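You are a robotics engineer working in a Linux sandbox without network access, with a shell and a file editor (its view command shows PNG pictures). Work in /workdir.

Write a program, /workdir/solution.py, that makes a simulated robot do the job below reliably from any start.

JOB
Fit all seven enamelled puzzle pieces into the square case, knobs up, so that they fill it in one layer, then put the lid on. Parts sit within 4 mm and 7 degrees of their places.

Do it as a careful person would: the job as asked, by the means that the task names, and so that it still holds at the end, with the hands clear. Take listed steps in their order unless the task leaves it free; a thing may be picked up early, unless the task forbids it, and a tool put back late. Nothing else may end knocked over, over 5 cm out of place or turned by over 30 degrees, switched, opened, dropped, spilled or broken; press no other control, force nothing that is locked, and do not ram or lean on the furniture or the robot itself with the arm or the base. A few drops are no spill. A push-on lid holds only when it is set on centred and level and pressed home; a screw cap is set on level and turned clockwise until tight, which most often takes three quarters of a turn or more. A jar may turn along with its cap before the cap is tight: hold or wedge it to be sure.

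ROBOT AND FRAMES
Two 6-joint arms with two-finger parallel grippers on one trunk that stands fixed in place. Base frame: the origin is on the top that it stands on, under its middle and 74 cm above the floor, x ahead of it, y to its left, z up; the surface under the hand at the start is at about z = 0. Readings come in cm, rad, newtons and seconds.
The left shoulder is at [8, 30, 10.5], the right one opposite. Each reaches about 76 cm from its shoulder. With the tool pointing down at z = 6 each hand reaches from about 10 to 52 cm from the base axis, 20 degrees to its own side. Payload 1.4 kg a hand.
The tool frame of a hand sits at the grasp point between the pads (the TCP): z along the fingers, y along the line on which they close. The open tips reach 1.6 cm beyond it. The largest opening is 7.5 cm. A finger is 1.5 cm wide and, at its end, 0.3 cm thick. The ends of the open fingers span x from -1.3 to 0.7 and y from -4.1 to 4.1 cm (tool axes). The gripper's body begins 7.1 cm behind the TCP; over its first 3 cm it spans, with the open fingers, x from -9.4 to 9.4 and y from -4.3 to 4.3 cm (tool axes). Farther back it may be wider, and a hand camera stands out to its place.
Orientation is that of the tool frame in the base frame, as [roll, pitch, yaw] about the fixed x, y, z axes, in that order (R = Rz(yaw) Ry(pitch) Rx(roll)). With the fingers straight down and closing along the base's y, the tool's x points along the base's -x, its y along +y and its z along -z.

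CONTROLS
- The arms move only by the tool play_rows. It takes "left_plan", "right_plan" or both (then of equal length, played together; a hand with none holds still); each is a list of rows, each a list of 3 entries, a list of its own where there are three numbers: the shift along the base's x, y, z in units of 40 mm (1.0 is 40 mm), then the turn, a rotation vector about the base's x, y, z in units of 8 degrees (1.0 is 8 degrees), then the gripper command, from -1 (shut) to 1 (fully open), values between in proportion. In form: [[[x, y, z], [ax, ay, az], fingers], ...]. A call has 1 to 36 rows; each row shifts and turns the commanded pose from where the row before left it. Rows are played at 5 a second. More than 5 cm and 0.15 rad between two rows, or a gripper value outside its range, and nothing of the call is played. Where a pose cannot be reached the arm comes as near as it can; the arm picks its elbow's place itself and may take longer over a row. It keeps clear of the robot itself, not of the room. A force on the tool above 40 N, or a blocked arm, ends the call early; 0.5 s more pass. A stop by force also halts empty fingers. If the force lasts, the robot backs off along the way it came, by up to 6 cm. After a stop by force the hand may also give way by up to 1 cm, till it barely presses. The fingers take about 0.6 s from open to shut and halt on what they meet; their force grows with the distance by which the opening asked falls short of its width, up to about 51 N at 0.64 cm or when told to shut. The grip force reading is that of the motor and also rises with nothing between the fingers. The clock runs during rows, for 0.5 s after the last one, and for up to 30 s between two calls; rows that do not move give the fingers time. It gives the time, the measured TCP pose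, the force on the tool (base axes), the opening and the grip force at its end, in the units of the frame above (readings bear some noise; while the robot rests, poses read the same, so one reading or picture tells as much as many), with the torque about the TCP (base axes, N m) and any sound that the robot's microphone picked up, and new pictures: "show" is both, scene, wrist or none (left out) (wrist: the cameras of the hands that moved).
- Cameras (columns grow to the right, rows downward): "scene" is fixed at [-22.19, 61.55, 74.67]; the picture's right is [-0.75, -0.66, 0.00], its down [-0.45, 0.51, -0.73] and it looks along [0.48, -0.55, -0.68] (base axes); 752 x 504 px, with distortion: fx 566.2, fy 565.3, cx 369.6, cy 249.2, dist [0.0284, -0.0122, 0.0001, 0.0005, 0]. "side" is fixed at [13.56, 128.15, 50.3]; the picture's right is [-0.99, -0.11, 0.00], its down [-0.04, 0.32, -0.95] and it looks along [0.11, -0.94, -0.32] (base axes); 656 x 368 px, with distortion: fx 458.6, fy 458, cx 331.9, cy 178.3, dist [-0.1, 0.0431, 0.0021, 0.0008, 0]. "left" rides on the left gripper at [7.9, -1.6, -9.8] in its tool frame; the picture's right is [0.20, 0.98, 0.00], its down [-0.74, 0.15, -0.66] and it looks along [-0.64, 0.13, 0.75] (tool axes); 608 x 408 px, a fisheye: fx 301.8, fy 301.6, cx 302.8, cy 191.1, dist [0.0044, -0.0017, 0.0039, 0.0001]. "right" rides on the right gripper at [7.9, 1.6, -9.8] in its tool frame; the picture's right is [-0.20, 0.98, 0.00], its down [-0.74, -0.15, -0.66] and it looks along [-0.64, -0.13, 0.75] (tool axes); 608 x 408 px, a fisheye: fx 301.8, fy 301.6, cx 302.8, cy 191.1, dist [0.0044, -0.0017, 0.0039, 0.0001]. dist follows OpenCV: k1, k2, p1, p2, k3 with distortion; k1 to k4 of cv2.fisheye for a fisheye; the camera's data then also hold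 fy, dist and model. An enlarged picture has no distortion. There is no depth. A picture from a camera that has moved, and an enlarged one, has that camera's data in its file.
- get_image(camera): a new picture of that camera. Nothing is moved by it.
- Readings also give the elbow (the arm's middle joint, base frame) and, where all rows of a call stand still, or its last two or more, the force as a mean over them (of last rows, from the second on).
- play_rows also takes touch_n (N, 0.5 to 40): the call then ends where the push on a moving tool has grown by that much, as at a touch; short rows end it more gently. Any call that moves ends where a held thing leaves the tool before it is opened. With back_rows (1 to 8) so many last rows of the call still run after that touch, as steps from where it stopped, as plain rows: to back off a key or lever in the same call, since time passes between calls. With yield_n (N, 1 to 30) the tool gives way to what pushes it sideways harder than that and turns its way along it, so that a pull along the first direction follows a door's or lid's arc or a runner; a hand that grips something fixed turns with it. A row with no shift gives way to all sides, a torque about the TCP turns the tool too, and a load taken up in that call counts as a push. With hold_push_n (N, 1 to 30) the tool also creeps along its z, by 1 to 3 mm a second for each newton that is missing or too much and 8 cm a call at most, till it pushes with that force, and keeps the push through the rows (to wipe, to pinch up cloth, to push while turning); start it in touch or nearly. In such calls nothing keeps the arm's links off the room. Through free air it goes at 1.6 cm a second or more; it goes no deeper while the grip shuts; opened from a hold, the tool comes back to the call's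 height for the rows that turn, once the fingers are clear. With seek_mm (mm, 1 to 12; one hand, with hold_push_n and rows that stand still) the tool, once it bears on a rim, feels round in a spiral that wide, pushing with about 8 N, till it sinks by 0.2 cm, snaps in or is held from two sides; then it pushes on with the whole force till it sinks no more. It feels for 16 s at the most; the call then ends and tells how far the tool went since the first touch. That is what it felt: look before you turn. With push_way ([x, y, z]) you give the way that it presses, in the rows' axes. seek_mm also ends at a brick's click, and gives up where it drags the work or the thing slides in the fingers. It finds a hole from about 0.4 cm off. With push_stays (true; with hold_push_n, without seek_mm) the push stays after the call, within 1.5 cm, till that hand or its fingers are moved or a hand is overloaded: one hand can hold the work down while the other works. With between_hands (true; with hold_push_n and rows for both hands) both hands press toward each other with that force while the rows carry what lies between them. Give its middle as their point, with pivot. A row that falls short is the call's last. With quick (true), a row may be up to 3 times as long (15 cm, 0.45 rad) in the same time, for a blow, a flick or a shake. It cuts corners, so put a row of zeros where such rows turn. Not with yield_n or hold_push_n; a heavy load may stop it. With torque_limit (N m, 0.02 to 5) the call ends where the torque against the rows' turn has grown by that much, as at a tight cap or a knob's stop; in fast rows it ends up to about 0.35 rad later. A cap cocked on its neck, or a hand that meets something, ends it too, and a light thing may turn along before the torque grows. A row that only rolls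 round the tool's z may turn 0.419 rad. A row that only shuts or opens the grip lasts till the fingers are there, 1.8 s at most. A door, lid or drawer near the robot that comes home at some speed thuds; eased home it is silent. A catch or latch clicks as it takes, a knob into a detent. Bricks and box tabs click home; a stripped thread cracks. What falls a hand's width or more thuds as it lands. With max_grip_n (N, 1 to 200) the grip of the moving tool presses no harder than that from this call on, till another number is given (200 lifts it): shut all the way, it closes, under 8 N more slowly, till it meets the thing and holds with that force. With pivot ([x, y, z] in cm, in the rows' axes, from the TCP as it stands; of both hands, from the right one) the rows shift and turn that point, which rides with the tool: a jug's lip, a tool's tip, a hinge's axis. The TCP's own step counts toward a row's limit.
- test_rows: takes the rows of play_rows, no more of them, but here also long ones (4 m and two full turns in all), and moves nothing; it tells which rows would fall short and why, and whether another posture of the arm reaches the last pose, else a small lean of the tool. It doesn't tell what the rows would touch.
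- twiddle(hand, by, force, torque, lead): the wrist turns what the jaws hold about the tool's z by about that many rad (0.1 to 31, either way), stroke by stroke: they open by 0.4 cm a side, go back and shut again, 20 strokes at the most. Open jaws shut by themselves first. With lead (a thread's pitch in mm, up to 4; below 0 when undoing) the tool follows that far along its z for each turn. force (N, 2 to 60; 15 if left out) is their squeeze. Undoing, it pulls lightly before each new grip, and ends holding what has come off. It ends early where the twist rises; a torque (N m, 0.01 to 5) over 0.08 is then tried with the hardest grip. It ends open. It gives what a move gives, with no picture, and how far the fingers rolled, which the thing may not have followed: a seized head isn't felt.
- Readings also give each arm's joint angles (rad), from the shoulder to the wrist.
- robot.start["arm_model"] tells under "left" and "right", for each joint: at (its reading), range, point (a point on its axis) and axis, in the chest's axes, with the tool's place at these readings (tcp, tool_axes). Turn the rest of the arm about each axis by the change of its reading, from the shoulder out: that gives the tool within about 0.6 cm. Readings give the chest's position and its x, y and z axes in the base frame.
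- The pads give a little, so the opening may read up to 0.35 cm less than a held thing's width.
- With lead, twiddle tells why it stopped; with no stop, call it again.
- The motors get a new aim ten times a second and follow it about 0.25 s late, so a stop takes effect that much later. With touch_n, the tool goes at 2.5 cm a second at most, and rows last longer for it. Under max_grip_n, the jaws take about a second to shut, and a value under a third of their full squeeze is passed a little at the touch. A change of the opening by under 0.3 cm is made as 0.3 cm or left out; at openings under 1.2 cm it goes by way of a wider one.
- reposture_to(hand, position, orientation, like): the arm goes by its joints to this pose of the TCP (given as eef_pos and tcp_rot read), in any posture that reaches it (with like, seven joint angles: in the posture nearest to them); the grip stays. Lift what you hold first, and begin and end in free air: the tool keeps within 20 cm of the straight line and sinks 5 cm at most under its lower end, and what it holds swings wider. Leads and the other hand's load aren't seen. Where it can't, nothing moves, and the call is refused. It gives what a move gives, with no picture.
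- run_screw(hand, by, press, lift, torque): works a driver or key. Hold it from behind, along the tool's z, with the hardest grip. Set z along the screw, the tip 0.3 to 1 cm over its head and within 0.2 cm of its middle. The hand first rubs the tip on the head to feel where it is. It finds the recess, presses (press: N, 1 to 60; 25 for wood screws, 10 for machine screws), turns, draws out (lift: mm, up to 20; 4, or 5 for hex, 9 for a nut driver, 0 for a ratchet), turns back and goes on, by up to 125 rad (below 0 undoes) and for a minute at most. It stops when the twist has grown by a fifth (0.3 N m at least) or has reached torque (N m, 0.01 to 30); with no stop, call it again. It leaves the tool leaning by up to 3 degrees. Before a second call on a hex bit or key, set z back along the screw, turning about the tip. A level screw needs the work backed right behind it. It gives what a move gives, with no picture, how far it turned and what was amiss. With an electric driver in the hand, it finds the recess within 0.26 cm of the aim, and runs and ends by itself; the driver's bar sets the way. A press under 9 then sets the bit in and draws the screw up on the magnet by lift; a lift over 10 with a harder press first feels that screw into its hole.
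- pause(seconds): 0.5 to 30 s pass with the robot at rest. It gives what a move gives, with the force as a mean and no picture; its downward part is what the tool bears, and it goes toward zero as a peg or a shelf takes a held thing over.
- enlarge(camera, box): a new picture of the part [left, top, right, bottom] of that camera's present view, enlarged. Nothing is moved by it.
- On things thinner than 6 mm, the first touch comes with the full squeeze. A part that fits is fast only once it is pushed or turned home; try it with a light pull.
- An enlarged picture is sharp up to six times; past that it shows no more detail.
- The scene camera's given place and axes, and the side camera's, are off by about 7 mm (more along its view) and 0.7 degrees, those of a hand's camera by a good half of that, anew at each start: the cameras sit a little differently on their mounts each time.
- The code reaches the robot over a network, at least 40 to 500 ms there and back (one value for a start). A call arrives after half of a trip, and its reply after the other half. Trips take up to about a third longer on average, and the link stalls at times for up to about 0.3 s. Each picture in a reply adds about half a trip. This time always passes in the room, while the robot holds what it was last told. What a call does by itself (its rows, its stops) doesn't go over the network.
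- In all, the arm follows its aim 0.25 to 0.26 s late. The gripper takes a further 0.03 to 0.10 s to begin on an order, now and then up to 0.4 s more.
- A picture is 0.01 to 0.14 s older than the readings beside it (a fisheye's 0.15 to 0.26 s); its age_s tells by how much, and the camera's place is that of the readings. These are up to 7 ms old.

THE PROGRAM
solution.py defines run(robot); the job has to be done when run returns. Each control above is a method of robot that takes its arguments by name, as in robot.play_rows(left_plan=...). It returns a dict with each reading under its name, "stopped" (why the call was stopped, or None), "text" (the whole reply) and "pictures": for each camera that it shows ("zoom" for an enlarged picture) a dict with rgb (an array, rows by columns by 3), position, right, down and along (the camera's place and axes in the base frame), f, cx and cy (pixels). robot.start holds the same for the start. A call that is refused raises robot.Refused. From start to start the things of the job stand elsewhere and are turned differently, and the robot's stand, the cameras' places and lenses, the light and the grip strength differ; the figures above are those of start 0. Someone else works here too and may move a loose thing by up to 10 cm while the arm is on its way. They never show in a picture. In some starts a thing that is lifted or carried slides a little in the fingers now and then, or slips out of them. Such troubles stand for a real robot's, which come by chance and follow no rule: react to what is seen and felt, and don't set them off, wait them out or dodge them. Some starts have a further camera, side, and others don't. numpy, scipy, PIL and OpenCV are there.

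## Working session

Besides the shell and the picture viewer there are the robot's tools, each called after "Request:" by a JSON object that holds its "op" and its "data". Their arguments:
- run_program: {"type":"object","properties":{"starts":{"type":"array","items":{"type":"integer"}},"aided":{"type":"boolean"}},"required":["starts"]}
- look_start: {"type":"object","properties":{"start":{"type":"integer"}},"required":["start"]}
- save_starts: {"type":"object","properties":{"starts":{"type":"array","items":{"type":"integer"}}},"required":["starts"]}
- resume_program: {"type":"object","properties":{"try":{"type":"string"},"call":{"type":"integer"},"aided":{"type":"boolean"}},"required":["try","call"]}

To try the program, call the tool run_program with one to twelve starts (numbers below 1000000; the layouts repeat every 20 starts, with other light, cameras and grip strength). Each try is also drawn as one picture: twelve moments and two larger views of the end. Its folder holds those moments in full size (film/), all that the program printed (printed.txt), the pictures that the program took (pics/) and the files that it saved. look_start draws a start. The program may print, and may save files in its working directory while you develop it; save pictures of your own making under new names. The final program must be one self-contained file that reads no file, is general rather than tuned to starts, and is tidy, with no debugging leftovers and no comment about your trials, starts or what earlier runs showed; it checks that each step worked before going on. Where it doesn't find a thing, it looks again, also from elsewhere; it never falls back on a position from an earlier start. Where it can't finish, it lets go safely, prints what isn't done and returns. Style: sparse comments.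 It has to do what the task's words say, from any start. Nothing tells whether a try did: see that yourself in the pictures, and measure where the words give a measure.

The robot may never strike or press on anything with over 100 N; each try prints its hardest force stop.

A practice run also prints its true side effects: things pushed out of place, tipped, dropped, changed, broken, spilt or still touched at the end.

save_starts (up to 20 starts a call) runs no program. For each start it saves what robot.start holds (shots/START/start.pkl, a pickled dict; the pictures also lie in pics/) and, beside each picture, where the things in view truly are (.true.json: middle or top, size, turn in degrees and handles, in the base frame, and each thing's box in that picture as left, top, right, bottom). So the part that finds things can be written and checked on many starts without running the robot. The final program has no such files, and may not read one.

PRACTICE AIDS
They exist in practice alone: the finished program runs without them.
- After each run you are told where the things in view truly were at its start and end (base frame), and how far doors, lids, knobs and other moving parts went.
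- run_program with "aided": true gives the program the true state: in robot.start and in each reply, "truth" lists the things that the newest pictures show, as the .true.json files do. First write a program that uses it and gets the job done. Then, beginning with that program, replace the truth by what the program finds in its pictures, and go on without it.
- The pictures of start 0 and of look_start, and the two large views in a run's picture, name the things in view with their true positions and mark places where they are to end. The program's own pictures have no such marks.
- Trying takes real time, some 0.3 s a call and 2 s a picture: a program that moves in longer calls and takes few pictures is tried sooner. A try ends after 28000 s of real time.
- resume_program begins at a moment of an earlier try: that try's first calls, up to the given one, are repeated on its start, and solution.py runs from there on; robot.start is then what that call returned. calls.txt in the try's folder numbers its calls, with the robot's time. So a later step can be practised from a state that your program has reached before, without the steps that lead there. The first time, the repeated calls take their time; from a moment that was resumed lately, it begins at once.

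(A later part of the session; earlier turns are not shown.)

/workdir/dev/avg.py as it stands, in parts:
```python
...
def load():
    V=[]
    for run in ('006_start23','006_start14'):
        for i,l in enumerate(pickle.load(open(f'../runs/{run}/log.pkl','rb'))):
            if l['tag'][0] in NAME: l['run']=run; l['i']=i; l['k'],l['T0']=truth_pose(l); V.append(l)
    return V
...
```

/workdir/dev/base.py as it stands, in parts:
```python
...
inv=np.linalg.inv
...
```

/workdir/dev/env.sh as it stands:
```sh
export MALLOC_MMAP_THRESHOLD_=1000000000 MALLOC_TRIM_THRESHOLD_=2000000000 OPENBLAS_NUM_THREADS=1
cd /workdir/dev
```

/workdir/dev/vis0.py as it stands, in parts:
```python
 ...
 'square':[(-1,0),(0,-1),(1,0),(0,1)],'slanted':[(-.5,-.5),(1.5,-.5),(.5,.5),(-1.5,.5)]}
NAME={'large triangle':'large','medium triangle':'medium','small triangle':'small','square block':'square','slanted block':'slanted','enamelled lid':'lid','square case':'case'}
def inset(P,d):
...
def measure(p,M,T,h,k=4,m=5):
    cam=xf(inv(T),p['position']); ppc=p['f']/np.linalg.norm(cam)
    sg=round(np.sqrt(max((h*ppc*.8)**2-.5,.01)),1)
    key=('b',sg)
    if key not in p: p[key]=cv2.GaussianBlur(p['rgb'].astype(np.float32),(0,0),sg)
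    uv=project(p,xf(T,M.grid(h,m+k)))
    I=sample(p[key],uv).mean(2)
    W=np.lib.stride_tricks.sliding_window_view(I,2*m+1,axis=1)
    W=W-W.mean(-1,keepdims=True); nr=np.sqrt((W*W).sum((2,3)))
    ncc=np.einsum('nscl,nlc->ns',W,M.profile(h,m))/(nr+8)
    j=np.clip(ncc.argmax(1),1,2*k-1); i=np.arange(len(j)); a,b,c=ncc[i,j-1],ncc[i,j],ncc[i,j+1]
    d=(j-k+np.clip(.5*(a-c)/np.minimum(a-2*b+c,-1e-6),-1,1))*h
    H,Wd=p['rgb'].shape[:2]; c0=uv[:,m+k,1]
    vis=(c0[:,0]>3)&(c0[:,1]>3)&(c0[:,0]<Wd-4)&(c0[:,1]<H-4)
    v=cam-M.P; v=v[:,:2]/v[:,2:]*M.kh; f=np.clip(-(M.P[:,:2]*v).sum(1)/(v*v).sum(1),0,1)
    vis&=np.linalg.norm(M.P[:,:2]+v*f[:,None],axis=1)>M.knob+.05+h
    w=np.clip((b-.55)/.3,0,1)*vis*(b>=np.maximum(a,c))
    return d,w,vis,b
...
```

View /workdir/start0/pics/000_scene.png

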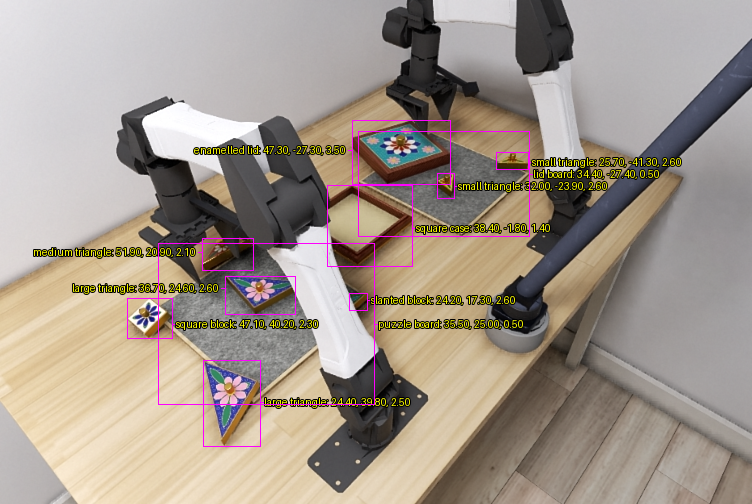

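```bash
. /workdir/dev/env.sh; cat > layouts.py <<'E'
import json,glob,pickle
from vis0 import *
def layout(s):
    out={}
    for f in glob.glob(f'../shots/{s}/pics/*.true.json'):
        for t in json.load(open(f))['things']: out[t['name'],tuple(t['centre'])]=t
    return sorted(out.values(),key=lambda t:t['name'])
if __name__=='__main__':
    for s in range(20):
        L=layout(s); p=pickle.load(open(f'../shots/{s}/start.pkl','rb'))
        print(s,'side' if 'side' in p['pictures'] else '',' '.join(f"{NAME[t['name']][:3]}({t['centre'][0]:.0f},{t['centre'][1]:.0f},{t['yaw']:.0f}"+(f",t{t['tilt']}" if t['tilt'] else '')+')' for t in L if t['name'] in NAME))
E
python layouts.py; python -c "
import pickle
p=pickle.load(open('../shots/0/start.pkl','rb')); print(p.keys()); print(p['text'][:1500]); print({k:v for k,v in p['pictures']['left'].items() if k!='rgb'})"
```

```text
0 side lid(47,-27,-19) lar(37,25,36) lar(24,40,153,t8) med(52,21,-106,t15) sla(24,17,-88) sma(26,-41,-140) sma(32,-24,-58) squ(47,40,138,t15) cas(38,-2,90)
1 side lid(49,-22,-173) lar(38,25,32) lar(22,35,86,t10) med(50,11,164,t10) sla(32,14,-6) sma(33,-22,23) sma(31,-32,124) squ(50,31,-7) cas(32,-1,-98)
2 side lid(45,-40,152) lar(37,15,36) lar(25,28,-6) med(44,5,-2) sla(24,7,-88) sma(24,-30,28) sma(13,-40,-64) squ(50,30,-35,t14) cas(30,-10,-88)
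3 side lid(41,-32,7) lar(38,24,38) lar(27,41,151,t11) med(45,15,0) sla(26,17,-86) sma(22,-22,77) sma(23,-40,-163) squ(46,36,-134) cas(32,-2,-88)
4 side lid(46,-57,-86,t4) lar(36,5,39) lar(29,19,21) med(44,-4,1) sla(24,-3,-85) sma(7,-51,-157) sma(25,-61,-140) squ(50,16,151,t12) cas(30,-21,-94)
5 side lid(45,-11,180) lar(38,35,39) lar(23,52,-107) med(45,26,1) sla(26,27,-85) sma(22,-14,162,t24) sma(28,-31,86,t23) squ(51,44,80,t13) cas(43,10,-96)
6 side lid(43,-28,-103) lar(43,30,-13) lar(23,42,104) med(40,20,-1) sla(34,45,77,t10) sma(25,-17,-98) sma(21,-34,24) squ(44,46,115,t13) cas(37,5,-165)
7 side lid(37,-11,-81) lar(27,45,36) lar(12,61,-159,t11) med(34,35,-2) sla(14,37,-88) sma(20,-15,48) sma(0,-14,140) squ(41,54,10,t12) cas(28,20,-95)
8 side lid(47,-14,153) lar(40,51,101) lar(23,60,-5,t11) med(44,34,-3) sla(25,37,-89) sma(27,-12,-163) sma(9,-12,-147) squ(51,58,115,t17) cas(36,19,13)
9 side lid(45,-8,-95) lar(47,43,-176) lar(20,60,-29,t12) med(45,35,0) sla(25,37,-86) sma(32,-2,119) sma(10,-5,-129) squ(37,58,-90) cas(33,19,-92)
10 side lid(38,-38,-21) lar(37,26,148) lar(19,33,114,t9) med(41,13,175) sla(24,17,-88) sma(32,-21,96) sma(18,-38,84) squ(42,40,-143,t17) cas(37,-1,-89)
11 side lid(39,-42,-170) lar(35,13,88) lar(21,19,-21,t6) med(51,-0,94,t17) sla(24,-3,-88) sma(22,-40,176) sma(9,-55,-123) squ(51,15,0,t12) cas(43,-20,172)
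12 side lid(47,-33,-78) lar(37,15,36) lar(19,23,-15,t5) med(47,1,-88,t11) sla(24,7,-88) sma(27,-37,-43,t17) sma(20,-52,65) squ(39,28,35) cas(30,-10,-89)
13 side lid(42,-39,81) lar(40,20,38) lar(23,30,62) med(47,10,0) sla(27,12,-86) sma(29,-30,-88) sma(25,-42,-10,t15) squ(40,36,-100,t11) cas(31,-6,-3)
14 side lid(42,-28,-86) lar(40,21,-13) lar(18,39,81,t8) med(43,9,91) sla(19,12,-88) sma(24,-30,63) sma(26,-42,95) squ(37,33,-11) cas(23,-6,-1)
15 side lid(50,-57,-170,t4) lar(44,9,-173) lar(24,22,-61,t8) med(42,-2,-22) sla(24,-3,-88) sma(10,-49,-157) sma(27,-51,-54) squ(45,20,-73,t12) cas(32,-21,-89)
16 side lid(51,-46,33,t4) lar(39,13,-122) lar(15,13,75) med(48,2,-177) sla(29,6,-86) sma(26,-33,147) sma(23,-50,174,t16) squ(51,19,-178) cas(31,-11,-92)
17 side lid(44,-31,83) lar(37,15,27) lar(32,34,-103,t5) med(43,4,-11) sla(28,5,-8) sma(28,-31,23) sma(24,-50,43,t12) squ(50,29,-98,t11) cas(34,-10,-90)
18 side lid(47,-32,158) lar(37,15,36) lar(26,29,-18) med(42,2,-2) sla(24,7,-88) sma(27,-31,10) sma(28,-41,-31) squ(51,26,-23,t11) cas(34,-10,-90)
19 side lid(50,-40,110) lar(38,20,40) lar(27,37,-153,t9) med(45,6,-142,t17) sla(26,12,-84) sma(31,-35,-85) sma(26,-44,113) squ(50,25,-3) cas(26,-6,167)
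dict_keys(['stopped', 'text', 'time', 'left_eef_pos', 'left_tcp_rot', 'left_force', 'left_ft_torque', 'left_width', 'left_gripper_force', 'left_joint angles', 'left_elbow', 'right_eef_pos', 'right_tcp_rot', 'right_force', 'right_ft_torque', 'right_width', 'right_gripper_force', 'right_joint angles', 'right_elbow', 'chest position', 'chest axes', 'pictures', 'arm_model'])
time: 0.0
left_eef_pos: [39.81, 29.65, 11.35]
left_tcp_rot: [-3.135, -0.016, 3.142]
left_force: [-0.2, -0.4, -0.7]
left_ft_torque: [-0.04, -0.03, 0.01]
left_width: 7.49
left_gripper_force: 0.0
left_joint angles: [0.007, 0.447, 0.0, 1.325, 1.386, 1.564, 0.007]
left_elbow: [19.4, 29.9, 34.29]
right_eef_pos: [39.74, -29.64, 12.05]
right_tcp_rot: [3.138, -0.033, -3.14]
right_force: [-0.1, 0.7, -0.5]
right_ft_torque: [-0.02, 0.02, -0.03]
right_width: 7.49
right_gripper_force: 0.0
right_joint angles: [0.007, 0.463, 0.0, 1.279, 1.435, 1.567, 0.007]
right_elbow: [19.8, -29.89, 34.11]
chest position: [-0.01, 0.01, 10.49]
chest axes: [[1.0, 0.0, 0.0], [0.0, 1.0, 0.0], [0.0, 0.0, 1.0]]
{'position': array([32.12, 28.14, 21.38]), 'right': array([-0.2028,  0.9792, -0.0035]), 'down': array([0.7487, 0.1574, 0.644 ]), 'along': array([ 0.6311,  0.1279, -0.765 ]), 'f': 301.8, 'cx': 302.8, 'cy': 191.1, 'fy': 301.6, 'dist': array([ 0.0044, -0.0017,  0.0039,  0.0001]), 'model': 'fisheye', 'age_s': 0.163}
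```

```bash
. /workdir/dev/env.sh; cat > m1.py <<'E'
from avg import *
V=[l for l in load() if l['k']=='case' and 'dist' not in l['pic']]
cp=pickle.load(open('caseposes.pkl','rb'))
q=[cp[l['run'],l['i']][1] for l in V]; o=np.argsort(q)
print(len(V),np.sort(q).astype(int))
sel=[V[i] for i in list(o[:7])+list(o[10::8])][:12]
ims=[cv2.resize(l['pic']['rgb'],(360,360),interpolation=cv2.INTER_AREA) for l in sel]
while len(ims)<12: ims.append(ims[0]*0)
cv2.imwrite('/tmp/m.png',np.vstack([np.hstack(ims[i:i+4]) for i in range(0,12,4)])[...,::-1])
E
python m1.py; python kin3.py
```

```text
64 [ 49  59  61  65  70  71  73  78  79  80  82  82  84  84  84  85  85  86
  86  88  88  90  90  90  92  92  92  94  95  96  96  96  97  98 104 104
 105 105 106 109 111 113 114 114 115 116 116 116 117 117 118 118 120 120
 120 122 123 125 125 126 126 133 135 137]
006_start23 left
       mad [0.05 0.05 0.06 0.21 0.22 0.17]
  b    mad [0.03 0.05 0.05 0.15 0.24 0.11]
  g    mad [0.07 0.08 0.07 0.13 0.3  0.16]
  bg   mad [0.03 0.04 0.06 0.14 0.19 0.09]
  bgs  mad [0.03 0.03 0.06 0.12 0.19 0.07] [ 0.59 -0.78  1.47 -0.6  -1.63 -0.29] g [ 0.   -1.7  -1.47 -9.58  1.73 -0.  ] b [-0.17  0.02  0.03 -0.   -0.07  0.07] s [ 0.59 -2.21 -0.96  0.42 -0.78 -0.08]
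006_start23 right
       mad [0.09 0.05 0.04 0.3  0.47 0.17]
  b    mad [0.07 0.05 0.03 0.26 0.43 0.06]
  g    mad [0.06 0.06 0.02 0.21 0.35 0.18]
  bg   mad [0.04 0.05 0.03 0.29 0.39 0.08]
  bgs  mad [0.05 0.06 0.04 0.26 0.37 0.09] [-0.92  0.38  0.01  1.43  0.87 -0.45] g [-0.    0.12 -1.5  -3.63 -0.14  0.  ] b [-0.12  0.01 -0.01 -0.08 -0.05 -0.02] s [-0.95  0.43  0.56  1.46 -0.81 -0.11]
006_start14 left
       mad [0.06 0.08 0.05 0.27 0.28 0.25]
  b    mad [0.04 0.04 0.07 0.21 0.29 0.13]
  g    mad [0.08 0.08 0.05 0.28 0.26 0.23]
  bg   mad [0.03 0.04 0.07 0.13 0.23 0.12]
  bgs  mad [0.04 0.02 0.04 0.15 0.23 0.16] [ 0.18 -0.03  1.1  -3.89  1.6  -1.27] g [ 0.    1.16 -4.3  -1.53  0.35  0.  ] b [-0.07 -0.03 -0.01  0.06 -0.   -0.  ] s [-0.97  1.2  -0.67  0.15 -0.54 -0.1 ]
006_start14 right
       mad [0.13 0.05 0.04 0.29 0.32 0.17]
  b    mad [0.06 0.04 0.04 0.23 0.32 0.07]
  g    mad [0.08 0.05 0.05 0.19 0.31 0.17]
  bg   mad [0.04 0.04 0.03 0.2  0.29 0.06]
  bgs  mad [0.04 0.05 0.03 0.23 0.31 0.07] [ 0.52  0.37  0.97  1.51 -1.18 -0.6 ] g [-0.    2.33 -3.46  1.85  1.04 -0.  ] b [-0.13 -0.06 -0.02  0.02 -0.06 -0.  ] s [-0.28  3.41  0.4   0.17  1.01 -0.04]
```

View /tmp/m.png

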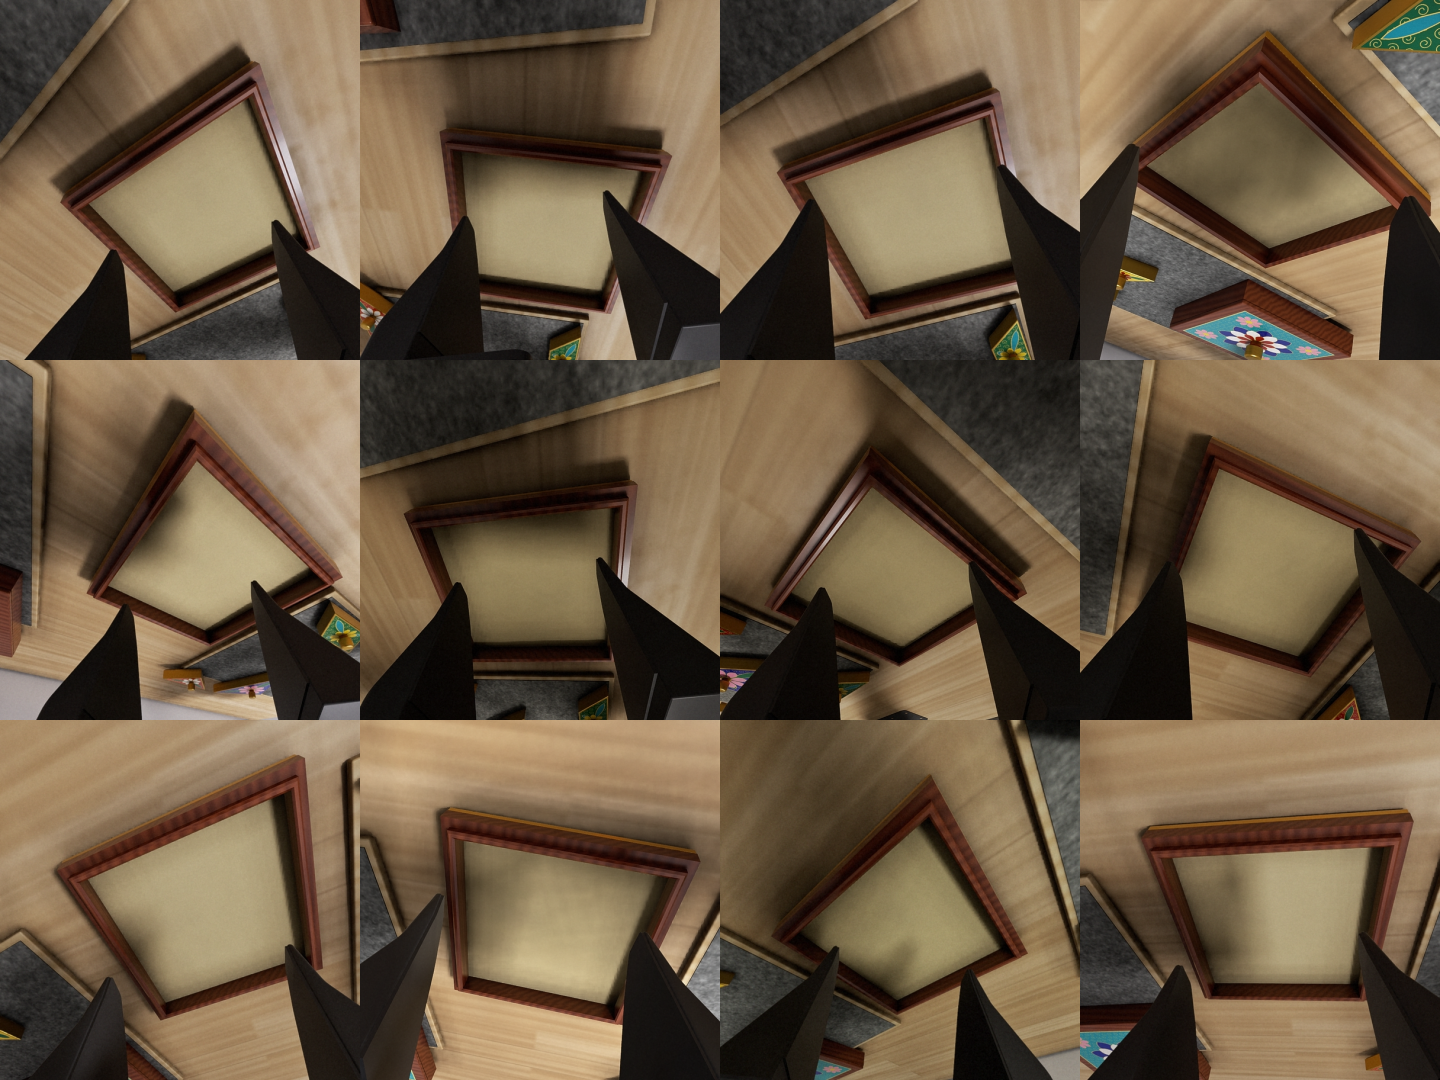

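```bash
. /workdir/dev/env.sh; mkdir -p src; cat > src/a_geom.py <<'E'
"""Fits the seven enamelled tangram pieces into their case and puts the lid on.

Lengths are in cm, angles in rad, poses are 4x4 matrices. The frame of a piece
or of the lid lies in its top face under the knob, that of the case under its middle.
"""
import itertools

import cv2
import numpy as np
from numpy.linalg import inv, norm
from scipy.spatial import ConvexHull
from scipy.spatial.transform import Rotation

# ---------------------------------------------------------------- geometry

UP = np.array([0.0, 0.0, 1.0])


def pose(shift=(0, 0, 0), turn=(0, 0, 0)):
    """Pose(s) from a shift and a rotation vector."""
    shift, turn = np.broadcast_arrays(np.asarray(shift, float), np.asarray(turn, float))
    T = np.zeros(shift.shape[:-1] + (4, 4))
    T[..., :3, :3] = Rotation.from_rotvec(turn.reshape(-1, 3).copy()).as_matrix().reshape(shift.shape + (3,))
    T[..., :3, 3] = shift
    T[..., 3, 3] = 1
    return T


def spin(angle, axis=2):
    return pose(turn=np.multiply.outer(angle, np.eye(3)[axis]))


def flat(x, y, z, yaw):
    return pose([x, y, z], [0, 0, yaw])


def lifted(T, height):
    return pose([0, 0, height]) @ T


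def unpose(T):
    return np.r_[T[:3, 3], Rotation.from_matrix(T[:3, :3]).as_rotvec()]


def step(A, B):
    """Shift and rotation vector, in base axes, that take pose A to pose B."""
    return np.r_[B[:3, 3] - A[:3, 3], unpose(B @ inv(A))[3:]]


def stepped(T, d):
    return pose(T[:3, 3] + d[:3], d[3:]) @ pose(-T[:3, 3]) @ T


def apply(T, points):
    return points @ np.swapaxes(T[..., :3, :3], -1, -2) + T[..., None, :3, 3]


def yaw_of(T):
    return np.arctan2(T[1, 0] - T[0, 1], T[0, 0] + T[1, 1])


def tilt_of(T):
    return np.arccos(np.clip(T[2, 2], -1, 1))


def unit(v):
    return v / norm(v, axis=-1, keepdims=True)


def at_height(outline, z):
    return np.c_[outline, np.full(len(outline), float(z))]


def prism(outline, low, high):
    return np.r_[at_height(outline, low), at_height(outline, high)]


def circle(radius, n=10):
    a = np.arange(n) * 2 * np.pi / n
    return radius * np.c_[np.cos(a), np.sin(a)]


def square(half):
    return half * np.array([(-1.0, -1), (1, -1), (1, 1), (-1, 1)])


def inset(outline, d):
    e = unit(np.roll(outline, -1, 0) - outline)
    n = np.c_[-e[:, 1], e[:, 0]]
    m = np.roll(n, 1, 0)
    return outline + d * (n + m) / (1 + (n * m).sum(1, keepdims=True))


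def solid(points):
    """The convex hull as rows (normal, offset), negative inside."""
    return np.unique(ConvexHull(points).equations.round(6), axis=0)


def outside(planes, points):
    return (points @ planes[:, :3].T + planes[:, 3]).max(-1)


def hidden(points, eye, solids, margin):
    out = np.zeros(len(points), bool)
    for planes in solids:
        start = points @ planes[:, :3].T + planes[:, 3] - margin
        rate = (eye - points) @ planes[:, :3].T + 1e-9
        t = -start / rate
        out |= np.where(rate < 0, t, 0).max(1).clip(0) < np.where(rate > 0, t, 1).min(1).clip(max=1)
    return out


# -------------------------------------------------------------- kinematics

SHOULDER = {"left": np.array([6.0, 30, 10.5]), "right": np.array([6.0, -30, 10.5])}
LINKS = np.array([(0, 0, 0), (2, 0, 0), (0, 0, 26.4), (-6, 0, 24.5), (0, 0, 7.4), (0, 0, 0), (4.4, 0, 16.63)])
AXES = np.array([(0, 0, 1), (0, 1, 0), (0, 1, 0), (0, 1, 0), (-1, 0, 0), (0, 0, 1), (0, 0, 0)], float)
LOWEST = np.array([-2.58, -1.53, 0.035, -1.536, -1.53, -2.059])
HIGHEST = np.array([2.58, 2.05, 3.05, 1.536, 1.53, 2.059])
DOWN = spin(np.pi, 1)


def chain(side, q):
    """The frames of the six joints and of the tool."""
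    joints = pose(LINKS, AXES * np.r_[q, 0][:, None])
    return np.array(list(itertools.accumulate(joints, np.matmul, initial=pose(SHOULDER[side])))[1:])


def forward(side, q):
    return chain(side, q)[-1]


def inverse(side, T):
    """Joint angles for tool pose(s); nan beyond the arm's length."""
    X, Y, Z, p = np.moveaxis(T[..., :3, :], -1, 0)
    w = p - LINKS[6, 0] * X - LINKS[6, 2] * Z - SHOULDER[side]
    q1 = np.arctan2(w[..., 1], w[..., 0])

    def across(v):
        return v[..., 1] * np.cos(q1) - v[..., 0] * np.sin(q1)

    pitch = np.arctan2(Z[..., 0] * np.cos(q1) + Z[..., 1] * np.sin(q1), Z[..., 2]) % (2 * np.pi)
    r = np.hypot(w[..., 0], w[..., 1]) - LINKS[1, 0] - LINKS[4, 2] * np.sin(pitch)
    h = w[..., 2] - LINKS[4, 2] * np.cos(pitch)
    upper, fore = norm(LINKS[2]), norm(LINKS[3])
    with np.errstate(invalid="ignore"):
        elbow = np.arccos((r * r + h * h - upper ** 2 - fore ** 2) / (2 * upper * fore))
    q2 = np.arctan2(r, h) - np.arctan2(fore * np.sin(elbow), upper + fore * np.cos(elbow))
    q3 = elbow - np.arctan2(LINKS[3, 0], LINKS[3, 2])
    q5 = np.arcsin(across(Z).clip(-1, 1))
    return np.stack([q1, q2, q3, pitch - q2 - q3, q5, np.arctan2(across(X), across(Y))], -1)


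def joint_room(q):
    return np.nan_to_num(np.minimum(q - LOWEST, HIGHEST - q), nan=-1).min(-1)


def finger_corners(width):
    one = np.array([(x, y, z) for z, xs, thick in ((1.6, (-0.8, 0.4), 0.3), (0, (-2.0, 1.2), 0.9), (-5, (-7, 3), 3.0))
                    for x in xs for y in (width / 2, width / 2 + thick)])
    return one, one * [1, -1, 1]


E
cat > src/b_models.py <<'E'
# ------------------------------------------------------------------ models

GOLD, BRASS, WOOD = (205, 180, 95), (150, 115, 45), (110, 45, 30)
BLUE, GREEN, TEAL, PINK = (25, 30, 140), (25, 115, 65), (35, 143, 160), (220, 140, 170)
RED, YELLOW, WHITE = (170, 32, 25), (215, 185, 30), (225, 225, 220)
GRID = 3.6
FLOOR, SHOULDER_TOP, RIM = 0.9, 2.2, 2.8
CASE_OUTER, CASE_LIP, CASE_INNER = 8.35, 7.68, 7.33
SEARCH = 4


def blade(centre, angle, length, width, skew=1.93, n=14):
    t = np.linspace(0, 1, n + 1)
    x, y = length * t, width * np.abs(np.sin(np.pi * t ** skew)) ** 0.795
    return np.r_[np.c_[x, -y], np.c_[x, y][-2:0:-1]] @ spin(angle)[:2, :2].T + centre


def flower(centre, first, length, width, colour):
    return [(blade(centre, first + i * np.pi / 4, length, width), colour, True) for i in range(8)]


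def sample(image, uv):
    rows = uv.reshape(len(uv), -1, 2).astype(np.float32)
    found = cv2.remap(image, rows, None, cv2.INTER_LINEAR, borderMode=cv2.BORDER_REPLICATE)
    return found.reshape(uv.shape[:-1] + image.shape[2:])


def peak(score, value):
    """For each row, the best place by score and its offset in steps, refined on value."""
    i, j = np.arange(len(score)), score[:, 1:-1].argmax(1) + 1
    a, b, c = value[i, j - 1], value[i, j], value[i, j + 1]
    offset = j - SEARCH + np.clip(0.5 * (a - c) / np.minimum(a - 2 * b + c, -1e-6), -1, 1)
    return (i, j), offset, b >= np.maximum(a, c)


def strips(points, normals, tangents, h, half, width):
    across = np.arange(-half, half + 1)[:, None, None] * h
    along = np.array([-1, 0, 1])[:, None] * width
    return points[:, None, None] + normals[:, None, None] * across + tangents[:, None, None] * along


class Enamel:
    """A piece or the lid: its shape, its painted top and the contours on it."""

    RES, HALF = 60, 5

    def __init__(self, name, outline, thickness, knob, symmetry, rim_colour, shapes):
        self.name, self.outline, self.thickness, self.symmetry = name, outline, thickness, symmetry
        self.knob_radius, self.top = knob
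        self.radius = norm(outline, axis=1).max()
        self.corners = prism(outline, -thickness, 0)
        self.solids = [solid(self.corners), solid(prism(circle(self.knob_radius * 1.05), 0, self.top))]
        self.origin = self.radius + 1.5
        size = int(2 * self.origin * self.RES)
        image = np.full((3 * size, 3 * size, 3), rim_colour, np.uint8)
        layer = np.zeros(image.shape[:2], np.uint8)
        for j, (shape, colour, gilded) in enumerate(shapes):
            pixels = [np.round((3 * self.pixels(shape) + 1) * 16).astype(np.int32)]
            cv2.fillPoly(image, pixels, colour, shift=4)
            cv2.fillPoly(layer, pixels, j, shift=4)
            if gilded:
                cv2.polylines(image, pixels, True, GOLD, 6, shift=4)
        self.image = cv2.resize(image, (size, size), interpolation=cv2.INTER_AREA).astype(np.float32)
        layer = cv2.dilate(layer[1::3, 1::3], np.ones((5, 5), np.uint8))
        found = []
        for j, (shape, _, _) in enumerate(shapes):
            ring = np.r_[shape, shape[:1]]
            run = np.r_[0, norm(np.diff(ring, axis=0), axis=1).cumsum()]
            for s in np.arange(0.05, run[-1], 0.12 + 0.025 * self.radius):
                k = np.searchsorted(run, s) - 1
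                tangent = unit(ring[k + 1] - ring[k])
                point = ring[k] + tangent * (s - run[k])
                u, v = self.pixels(point).round().astype(int)
                if layer[v, u] <= j and norm(point) > self.knob_radius + 0.15:
                    found.append(np.r_[point, 0, tangent, 0, j])
        found = np.array(found)
        self.points, self.tangents = found[:, :3], found[:, 3:6]
        self.normals = np.cross(self.tangents, UP)
        self.telling = found[:, 6] < len(shapes) - 8
        self.cache = {}

    def pixels(self, points):
        return (points[..., :2] + self.origin) * self.RES

    def colours(self, points, blur):
        if blur not in self.cache:
            self.cache[blur] = cv2.GaussianBlur(self.image, (0, 0), blur * self.RES)
        return sample(self.cache[blur], self.pixels(points))

    def contours(self, picture, T, h, solids):
        """Matches colour profiles across the contours: points, tangents, shifts, weights, visibility."""
        lines = self.points, self.normals, self.tangents
        expected = self.colours(strips(*lines, h, self.HALF, max(h, 0.03)), 0.9 * h).mean(2)
        expected -= expected.mean(1, keepdims=True)
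        expected /= norm(expected, axis=(1, 2), keepdims=True) + 1e-6
        seen = picture.colours(apply(T, strips(*lines, h, self.HALF + SEARCH, max(h, 0.03))), 0.8 * h).mean(2)
        windows = np.lib.stride_tricks.sliding_window_view(seen, 2 * self.HALF + 1, axis=1)
        windows = windows - windows.mean(-1, keepdims=True)
        match = np.einsum("nscl,nlc->ns", windows, expected) / (norm(windows, axis=(2, 3)) + 8)
        best, offset, sharp = peak(match, match)
        visible = picture.shows(apply(T, self.points), solids + [self.solids[1] @ inv(T)], 0.03 + h)
        weight = np.clip((match[best] - 0.55) / 0.3, 0, 1) * sharp * visible
        return self.points, self.tangents, self.normals * offset[:, None] * h, weight, visible & self.telling

    def template(self, points):
        inside = outside(self.solids[0], points - 0.5 * UP) < -0.1
        return self.colours(points, 0.2), inside & (norm(points, axis=-1) > 1.2 * self.knob_radius)

    @staticmethod
    def feature(rgb):
        return rgb


class Case:
    """The case, known by the outer and inner edges of its red wood."""

    name, symmetry, thickness, top = "case", 4, 0.0, RIM
    outline = square(CASE_OUTER)
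    radius = CASE_OUTER * 2 ** 0.5
    corners = prism(outline, 0, RIM)
    solids = [solid(apply(spin(k * np.pi / 2), prism(square(1) * [0.5, CASE_OUTER] + [CASE_INNER + 0.5, 0], 0, RIM - 0.4)))
              for k in range(4)]
    SECTION = np.array([(CASE_OUTER, 0.99), (CASE_OUTER, SHOULDER_TOP), (CASE_LIP, RIM), (CASE_INNER, RIM), (CASE_INNER, FLOOR)])

    @staticmethod
    def feature(rgb):
        return (np.log(rgb + 12) @ np.float32([1, -1.8, 0.8]))[..., None].clip(-0.15, 0.35) * 250

    def contours(self, picture, T, h, solids):
        eye = (inv(T) @ picture.pose)[:3, 3]
        edges = []
        for out, tangent in spin(np.arange(4) * np.pi / 2)[:, :3, :2].swapaxes(1, 2):
            bearing = np.arctan2(self.SECTION[:, 0] - eye @ out, eye[2] - self.SECTION[:, 1])
            for j, sign in ((bearing[:3].argmax(), 1), (3 + bearing[3:].argmin(), -1)):
                r, z = self.SECTION[j]
                points = out * r + z * UP + np.linspace(0.5 - r, r - 0.5, 28)[:, None] * tangent
                at_rim = points + (eye - points) * (RIM - z) / (eye[2] - z)
                clear = (np.abs(at_rim @ tangent) < CASE_INNER - 0.3) | (sign > 0)
                edges.append(np.c_[points, sign * unit(np.cross(tangent, eye - points)), 0 * points + tangent][clear])
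        points, normals, tangents = np.hsplit(np.concatenate(edges), 3)
        seen = picture.colours(apply(T, strips(points, normals, tangents, h, 3 + SEARCH, 0.15)), 0.7 * h).mean(2)
        windows = np.lib.stride_tricks.sliding_window_view(seen, 7, axis=1)
        wood, beyond = windows[..., :2].mean(-1), windows[..., 5:].mean(-1)
        drop = (self.feature(wood) - self.feature(beyond))[..., 0]
        slope = ((windows[..., 4] - windows[..., 2]) * unit(beyond - wood + 1e-3)).sum(-1)
        if h > 0.1:
            slope = (self.feature(windows[..., 2]) - self.feature(windows[..., 4]))[..., 0]
        gate = np.clip((drop - 25) / 35, 0, 1)
        best, offset, sharp = peak(gate * slope, slope)
        visible = picture.shows(apply(T, points), solids, 0.1 + 2 * h)
        return points, tangents, normals * offset[:, None] * h, gate[best] * sharp * visible, visible

    def template(self, points):
        r = np.abs(points[..., :2]).max(-1)
        return 100.0 * (np.abs(r - 7.75) < 0.75)[..., None], (r > 4.5) & (r < 9.5)


def piece(name, corners, symmetry, ground, leaf, petal, petal_size, leaf_sizes):
    nominal = np.array(corners, float) * GRID
    if len(nominal) == 3:
        nominal[:, 1] -= nominal[2, 1] * (2 ** 0.5 - 1)
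    reach = norm(nominal, axis=1)
    shapes = [(inset(nominal, 0.22), ground, False)]
    for corner, far in zip(nominal, reach > reach.mean()):
        size = leaf_sizes[0 if far else -1]
        shapes.append((blade((0, 0), np.arctan2(corner[1], corner[0]), *size, skew=1.59), leaf, True))
    shapes += flower((0, 0), 0, *petal_size, petal)
    return Enamel(name, inset(nominal, 0.06), 1.6, (0.6, 1.8), symmetry, BRASS, shapes)


def lid():
    shapes = [(square(6.98), GOLD, False), (square(6.83), TEAL, False)]
    for centre in square(4.695):
        shapes += flower(centre, 0, 1.608, 0.341, PINK) + [(circle(0.37, 16) + centre, YELLOW, False)]
    shapes += flower((0, 0), np.pi / 8, 4.954, 1.048, BLUE) + flower((0, 0), 0, 3.978, 0.852, WHITE)
    shapes += flower((0, 0), np.pi / 8, 2.577, 0.544, RED)
    return Enamel("lid", square(CASE_OUTER), 2.9, (0.95, 2.2), 4, WOOD, shapes)


HALF_SQUARE = np.array([(-1, 0), (1, 0), (0, 1)])
LARGE = piece("large triangle", 2 * HALF_SQUARE, 1, BLUE, GREEN, PINK, (2.625, 0.578), [(5.606, 0.551), (2.994, 0.611)])
MEDIUM = piece("medium triangle", 2 ** 0.5 * HALF_SQUARE, 1, RED, GREEN, WHITE, (1.757, 0.372), [(3.96, 0.398), (2.142, 0.398)])
SMALL = piece("small triangle", HALF_SQUARE, 1, YELLOW, GREEN, RED, (1.132, 0.238), [(2.795, 0.285), (1.508, 0.289)])
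SQUARE = piece("square", [(-1, 0), (0, -1), (1, 0), (0, 1)], 4, WHITE, GREEN, BLUE, (2.171, 0.455), [(2.565, 0.476)])
SLANTED = piece("slanted piece", [(-0.5, -0.5), (1.5, -0.5), (0.5, 0.5), (-1.5, 0.5)], 2, GREEN, TEAL, YELLOW,
                (1.45, 0.303), [(4.087, 0.351), (1.831, 0.355)])
LID, CASE = lid(), Case()


E
cat > src/c_vision.py <<'E'
# ------------------------------------------------------------------ vision


class Picture:
    """A picture with its lens and the best estimate of the camera's pose."""

    def __init__(self, data, camera, solids=()):
        self.data, self.pose, self.solids = data, camera, list(solids)
        self.size = np.array(data["rgb"].shape[1::-1])
        self.blurred = {}

    def project(self, points):
        c = (points - self.pose[:3, 3]) @ self.pose[:3, :3]
        r = np.hypot(c[..., 0], c[..., 1]) + 1e-9
        k = self.data.get("dist", (0, 0))
        t = np.arctan2(r, c[..., 2]) if self.data.get("model") == "fisheye" else r / np.maximum(c[..., 2], 0.3 * r)
        higher = k[2] + k[3] * t * t if len(k) == 4 else 0
        scale = t * (1 + t * t * (k[0] + t * t * (k[1] + t * t * higher))) / r
        focal = self.data["f"], self.data.get("fy", self.data["f"])
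        return c[..., :2] * scale[..., None] * focal + (self.data["cx"], self.data["cy"])

    def pixel_size(self, point):
        return norm(point - self.pose[:3, 3]) / self.data["f"]

    def colours(self, points, blur):
        """Colours at points of the room, smoothed by about blur cm."""
        pixels = blur / self.pixel_size(points.reshape(-1, 3)[::17].mean(0))
        sigma = 1.25 ** round(np.log(max(pixels ** 2 - 0.5, 0.1)) / 2 / np.log(1.25))
        if sigma not in self.blurred:
            self.blurred[sigma] = cv2.GaussianBlur(self.data["rgb"].astype(np.float32), (0, 0), sigma)
        return sample(self.blurred[sigma], self.project(points))

    def shows(self, points, solids=(), margin=0.0):
        uv = self.project(points)
        framed = ((uv > 3) & (uv < self.size - 4)).all(1)
        return framed & ~hidden(points, self.pose[:3, 3], self.solids + list(solids), margin)


class Fit:
    """A pose fitted to a picture; info is its inverse covariance, as a shift and turn in its own frame."""

    def __init__(self, T, info, matched, visible):
        self.pose, self.info, self.matched = T, info, matched
        self.quality = matched / max(visible, 25)
        self.good = self.quality > 0.5 and matched > 18


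def fit(picture, parts, T, solids=(), coarsest=0.16, spread=(1.5, 0.15)):
    """Fits a rigid group of (model, place in the group) to its contours, from coarse to fine."""
    start, eye = T, picture.pose[:3, 3]
    prior = np.repeat(spread, 3) ** -2.0
    finest = max(0.03, 0.6 * picture.pixel_size(T[:3, 3]))
    levels = [h for h in (0.32, 0.16, 0.08, 0.04) if finest <= h <= coarsest] or [0.16]
    for h in np.repeat(levels, 2):
        found = []
        for model, place in parts:
            points, tangents, shifts, weight, visible = model.contours(picture, T @ place, h, list(solids))
            planes = unit(np.cross(apply(T @ place, points + shifts) - eye, tangents @ (T @ place)[:3, :3].T))
            found.append(np.c_[apply(place, points), planes, weight, visible])
        points, planes, weight, visible = np.hsplit(np.concatenate(found), [3, 6, 7])
        for scale in (2, 2, 1, 1):
            error = ((apply(T, points) - eye) * planes).sum(1, keepdims=True)
            J = np.c_[planes @ T[:3, :3], np.cross(points, planes @ T[:3, :3])]
            w = weight / (1 + (error / (scale * h)) ** 2) ** 2 / (2 * h) ** 2
            info = J.T @ (J * w)
            d = -np.linalg.solve(info + np.diag(prior), (J * w * error).sum(0) + prior * unpose(inv(start) @ T))
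            T = T @ pose(d[:3], d[3:])
    return Fit(T, info, ((weight > 0.3) * visible * (np.abs(error) < h)).sum(), visible.sum())


def grid(half, spacing):
    x = np.arange(-int(half / spacing), int(half / spacing) + 1) * spacing
    return np.stack(np.broadcast_arrays(x[None], x[:, None], 0.0), -1)


def centred(values):
    """Colours less their brightness and half of their tint, so that glare and shade matter little."""
    mean = values.mean(-2, keepdims=True)
    return values - 0.5 * mean - 0.5 * mean.mean(-1, keepdims=True)


def settle(picture, model, T, rng):
    """Improves a rough pose by trying nearby ones against the model's colours."""
    points = grid(model.radius, 0.2 + 0.04 * model.radius).reshape(-1, 3)
    expected, inside = model.template(points[None])
    points, expected = points[inside[0]], expected[inside]
    visible = picture.shows(apply(T, points))
    if visible.mean() < 0.4:
        return T, 0.0
    points, expected = points[visible], unit(centred(expected[visible]).ravel())
    spread = np.array([0.35, 0.35, 0.0, 0.17, 0.17, 0.12]) * (0.4 if model is LID else 1)
    for shrink in (1, 1, 0.8, 0.6, 0.5, 0.35, 0.25):
        d = rng.normal(size=(120, 6)) * spread * shrink
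        d[0] = 0
        tried = T @ pose(d[:, :3], d[:, 3:])
        tried[1:, :3, 3] += np.outer(rng.normal(size=119) * 0.04 * shrink, T[:3, 3] - picture.pose[:3, 3])
        seen = centred(picture.colours(apply(tried, points), 0.17)).reshape(len(d), -1)
        score = seen @ expected / (norm(seen, axis=1) + 1e-3)
        T = tried[score.argmax()]
    return T, score.max()


def candidates(picture, models, centre, half, spacing=0.36):
    """Rough poses of the models within half cm of centre, by template matching on the rectified picture."""
    rng = np.random.default_rng(0)
    out = []
    for model in models:
        height = 3.3 if model is LID else 2.1
        coarse = spacing * (1.5 if model in (LID, CASE) else 1)
        points = grid(half + model.radius, coarse) + [centre[0], centre[1], height]
        image = model.feature(picture.colours(points, 0.1))
        visible = picture.shows(points.reshape(-1, 3)).reshape(points.shape[:2])
        image = (image - image[visible].mean(0) if visible.any() else 0 * image) * visible[..., None]
        energy = (image * image).sum(-1)
        local = grid(model.radius + coarse, coarse)
        best = best_yaw = 0
        for yaw in np.arange(0, 2 * np.pi / model.symmetry - 0.01, np.pi / 12):
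            expected, inside = model.template(apply(spin(-yaw), local))
            mask = inside.astype(np.float32)
            expected = ((expected - expected[inside].mean(0)) * mask[..., None]).astype(np.float32)
            variance = cv2.matchTemplate(energy, mask, cv2.TM_CCORR)
            for channel in cv2.split(image):
                variance -= cv2.matchTemplate(channel, mask, cv2.TM_CCORR) ** 2 / mask.sum()
            score = cv2.matchTemplate(image, expected / norm(expected), cv2.TM_CCORR)
            score /= np.sqrt(variance.clip(0) + 300 * mask.sum())
            best, best_yaw = np.maximum(best, score), np.where(score > best, yaw, best_yaw)
        peaks = np.argwhere((best == cv2.dilate(best, np.ones((5, 5), np.uint8))) & (best > 0.25))
        for v, u in sorted(peaks, key=lambda p: -best[tuple(p)])[:4]:
            x, y = points[v + len(local) // 2, u + len(local) // 2, :2]
            T, score = flat(x, y, 0 if model is CASE else height, best_yaw[v, u]), best[v, u]
            if model is not CASE:
                T, score = settle(picture, model, T, rng)
            out.append((score, model, T, best[v, u]))
    return sorted(out, key=lambda c: -c[0])


E
cat > lib.py <<'E'
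import glob,pickle,time,sys
_src=''.join(open(f).read() for f in sorted(glob.glob('/workdir/dev/src/*.py')))
open('/tmp/all.py','w').write(_src)
exec(compile(_src,'/tmp/all.py','exec'))
np.set_printoptions(precision=2,suppress=True,linewidth=170)
NAME={'large triangle':LARGE,'medium triangle':MEDIUM,'small triangle':SMALL,'square block':SQUARE,'slanted block':SLANTED,'enamelled lid':LID,'square case':CASE}
def campose(p):
    T=np.eye(4); T[:3,:3]=Rotation.from_matrix(np.array([p['right'],p['down'],p['along']]).T).as_matrix(); T[:3,3]=p['position']; return T
def tcp(r,side): return pose(r[side+'_eef_pos'],Rotation.from_euler('xyz',r[side+'_tcp_rot']).as_rotvec())
def truth_pose(t):
    m=NAME[t['name']]; T=flat(*t['centre'],np.radians(t['yaw']))
    if m is CASE: return T@pose([0,0,-1.4])
    if m is LID: return T@pose([0,0,.35])
    c=(m.outline.min(0)+m.outline.max(0))/2
    return T@pose([-c[0],-c[1],-.1])
def draw(pic,items,scale=1):
    im=cv2.resize(pic.data['rgb'],None,fx=scale,fy=scale,interpolation=cv2.INTER_CUBIC).copy()
    for m,T,col in items:
        O=at_height(m.outline,SHOULDER_TOP if m is CASE else 0); O=np.concatenate([np.linspace(a,b,8) for a,b in zip(O,np.roll(O,-1,0))])
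        cv2.polylines(im,[np.round(((pic.project(apply(T,O))+.5)*scale-.5)*16).astype(np.int32)],True,col,1,cv2.LINE_AA,4)
    return im
def montage(ims,cols,f='/tmp/m.png',size=None):
    size=size or ims[0].shape[1::-1]; ims=[cv2.resize(i,size,interpolation=cv2.INTER_AREA) for i in ims]
    while len(ims)%cols: ims.append(ims[0]*0)
    cv2.imwrite(f,np.vstack([np.hstack(ims[i:i+cols]) for i in range(0,len(ims),cols)])[...,::-1])
E
cat > t_case.py <<'E'
t0=__import__('time').time()
from lib import *
print('init',time.time()-t0,[len(m.points) for m in (LARGE,MEDIUM,SMALL,SQUARE,SLANTED,LID)])
rng=np.random.default_rng(0); R={}
for run in ('006_start23','006_start14'):
    for i,l in enumerate(pickle.load(open(f'../runs/{run}/log.pkl','rb'))):
        if l['tag'][0] not in NAME: continue
        t=min([t for t in l['truth'] if t['name']==l['tag'][0]],key=lambda t:norm(np.array(t['centre'])-l['tag'][1])); m=NAME[t['name']]
        if m is not CASE: continue
        tool=tcp(l['read'],l['side'])
        pic=Picture(l['pic'],campose(l['pic']),[solid(apply(tool,c)) for c in finger_corners(l['read'][l['side']+'_width'])])
        T=truth_pose(t); t0=time.time(); F=fit(pic,[(m,np.eye(4))],T,coarsest=.32); F=fit(pic,[(m,np.eye(4))],F.pose,coarsest=.32); dt=time.time()-t0
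        E=[unpose(inv(F.pose)@fit(pic,[(m,np.eye(4))],F.pose@pose(rng.normal(size=3)*.4,rng.normal(size=3)*.04),coarsest=.32).pose) for k in range(3)]
        R.setdefault('dist' in l['pic'],[]).append([F.quality,F.matched,np.abs(E)[:,:3].max(),np.degrees(np.abs(E)[:,3:].max()),dt])
for k in R:
    A=np.array(R[k]); print(k,len(A)); print(np.percentile(A,[0,5,25,50,75,95,100],axis=0))
E
python t_case.py
```

```text
init 2.997175693511963 [269, 214, 152, 258, 199, 731]
False 64
[[  0.35  61.     0.     0.     0.12]
 [  0.42  71.45   0.     0.     0.12]
 [  0.6  108.     0.     0.01   0.13]
 [  0.72 130.5    0.     0.01   0.14]
 [  0.79 146.25   0.01   0.06   0.16]
 [  0.89 164.     1.11   3.83   0.2 ]
 [  0.96 189.     1.49   5.54   0.22]]
True 64
[[  0.39  70.     0.     0.01   0.08]
 [  0.46  75.75   0.     0.01   0.08]
 [  0.58 103.75   0.     0.03   0.09]
 [  0.7  124.5    0.01   0.05   0.09]
 [  0.78 140.25   0.03   0.13   0.1 ]
 [  0.89 157.     1.1    1.79   0.14]
 [  0.93 183.     1.86   5.26   0.17]]
```

```bash
. /workdir/dev/env.sh; cat > t_case.py <<'E'
from lib import *
rng=np.random.default_rng(0); R=[]
for run in ('006_start23','006_start14'):
    for i,l in enumerate(pickle.load(open(f'../runs/{run}/log.pkl','rb'))):
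        if l['tag'][0]!='square case' or 'dist' in l['pic']: continue
        t=[t for t in l['truth'] if t['name']==l['tag'][0]][0]; m=CASE
        tool=tcp(l['read'],l['side'])
        pic=Picture(l['pic'],campose(l['pic']),[solid(apply(tool,c)) for c in finger_corners(l['read'][l['side']+'_width'])])
        T=truth_pose(t); F=fit(pic,[(m,np.eye(4))],T,coarsest=.32); F=fit(pic,[(m,np.eye(4))],F.pose,coarsest=.32)
        E=[unpose(inv(F.pose)@fit(pic,[(m,np.eye(4))],F.pose@pose(rng.normal(size=3)*.4,rng.normal(size=3)*.04),coarsest=.32).pose) for k in range(3)]
        P,_,S,w,v=m.contours(pic,F.pose,.04,[]); im=pic.data['rgb'].copy()
        for uv,ww,vv in zip(pic.project(apply(F.pose,P)),w,v): cv2.circle(im,tuple(uv.round().astype(int)),2,(0,255,0) if ww>.3 else (255,0,255) if vv else (90,90,255),-1)
        R.append((F.quality,np.abs(E)[:,:3].max(),im,(m.feature(cv2.GaussianBlur(pic.data['rgb'].astype(np.float32),(0,0),1))*2+80).clip(0,255).astype(np.uint8).repeat(3,2)))
        pic.blurred={}
R.sort(key=lambda r:r[0]); print(np.array([r[:2] for r in R]).T)
montage([r[2] for r in R[:8]]+[r[3] for r in R[:4]],4,size=(380,380))
E
python t_case.py
```

```text
[[0.35 0.4  0.42 0.42 0.43 0.49 0.5  0.51 0.51 0.56 0.57 0.59 0.59 0.59 0.6  0.6  0.61 0.62 0.63 0.63 0.65 0.67 0.67 0.68 0.68 0.68 0.7  0.7  0.7  0.7  0.71 0.71 0.72
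  0.72 0.72 0.72 0.73 0.73 0.74 0.75 0.75 0.75 0.76 0.76 0.77 0.77 0.78 0.79 0.8  0.8  0.81 0.81 0.82 0.83 0.83 0.84 0.85 0.88 0.88 0.89 0.89 0.91 0.95 0.96]
 [1.6  1.5  1.15 0.02 0.94 0.01 0.09 0.03 0.01 0.05 0.03 0.   0.   0.   0.02 0.13 0.01 0.01 0.   0.   0.   0.   0.   0.   0.   0.   0.   0.01 0.03 0.   0.   0.01 0.
  0.   0.   0.01 0.   0.   0.   0.   0.01 0.02 0.   0.   0.   0.   0.   0.   0.   0.   0.   0.   0.   0.   0.   0.   0.   0.01 0.   0.   0.   0.   0.   0.01]]
```

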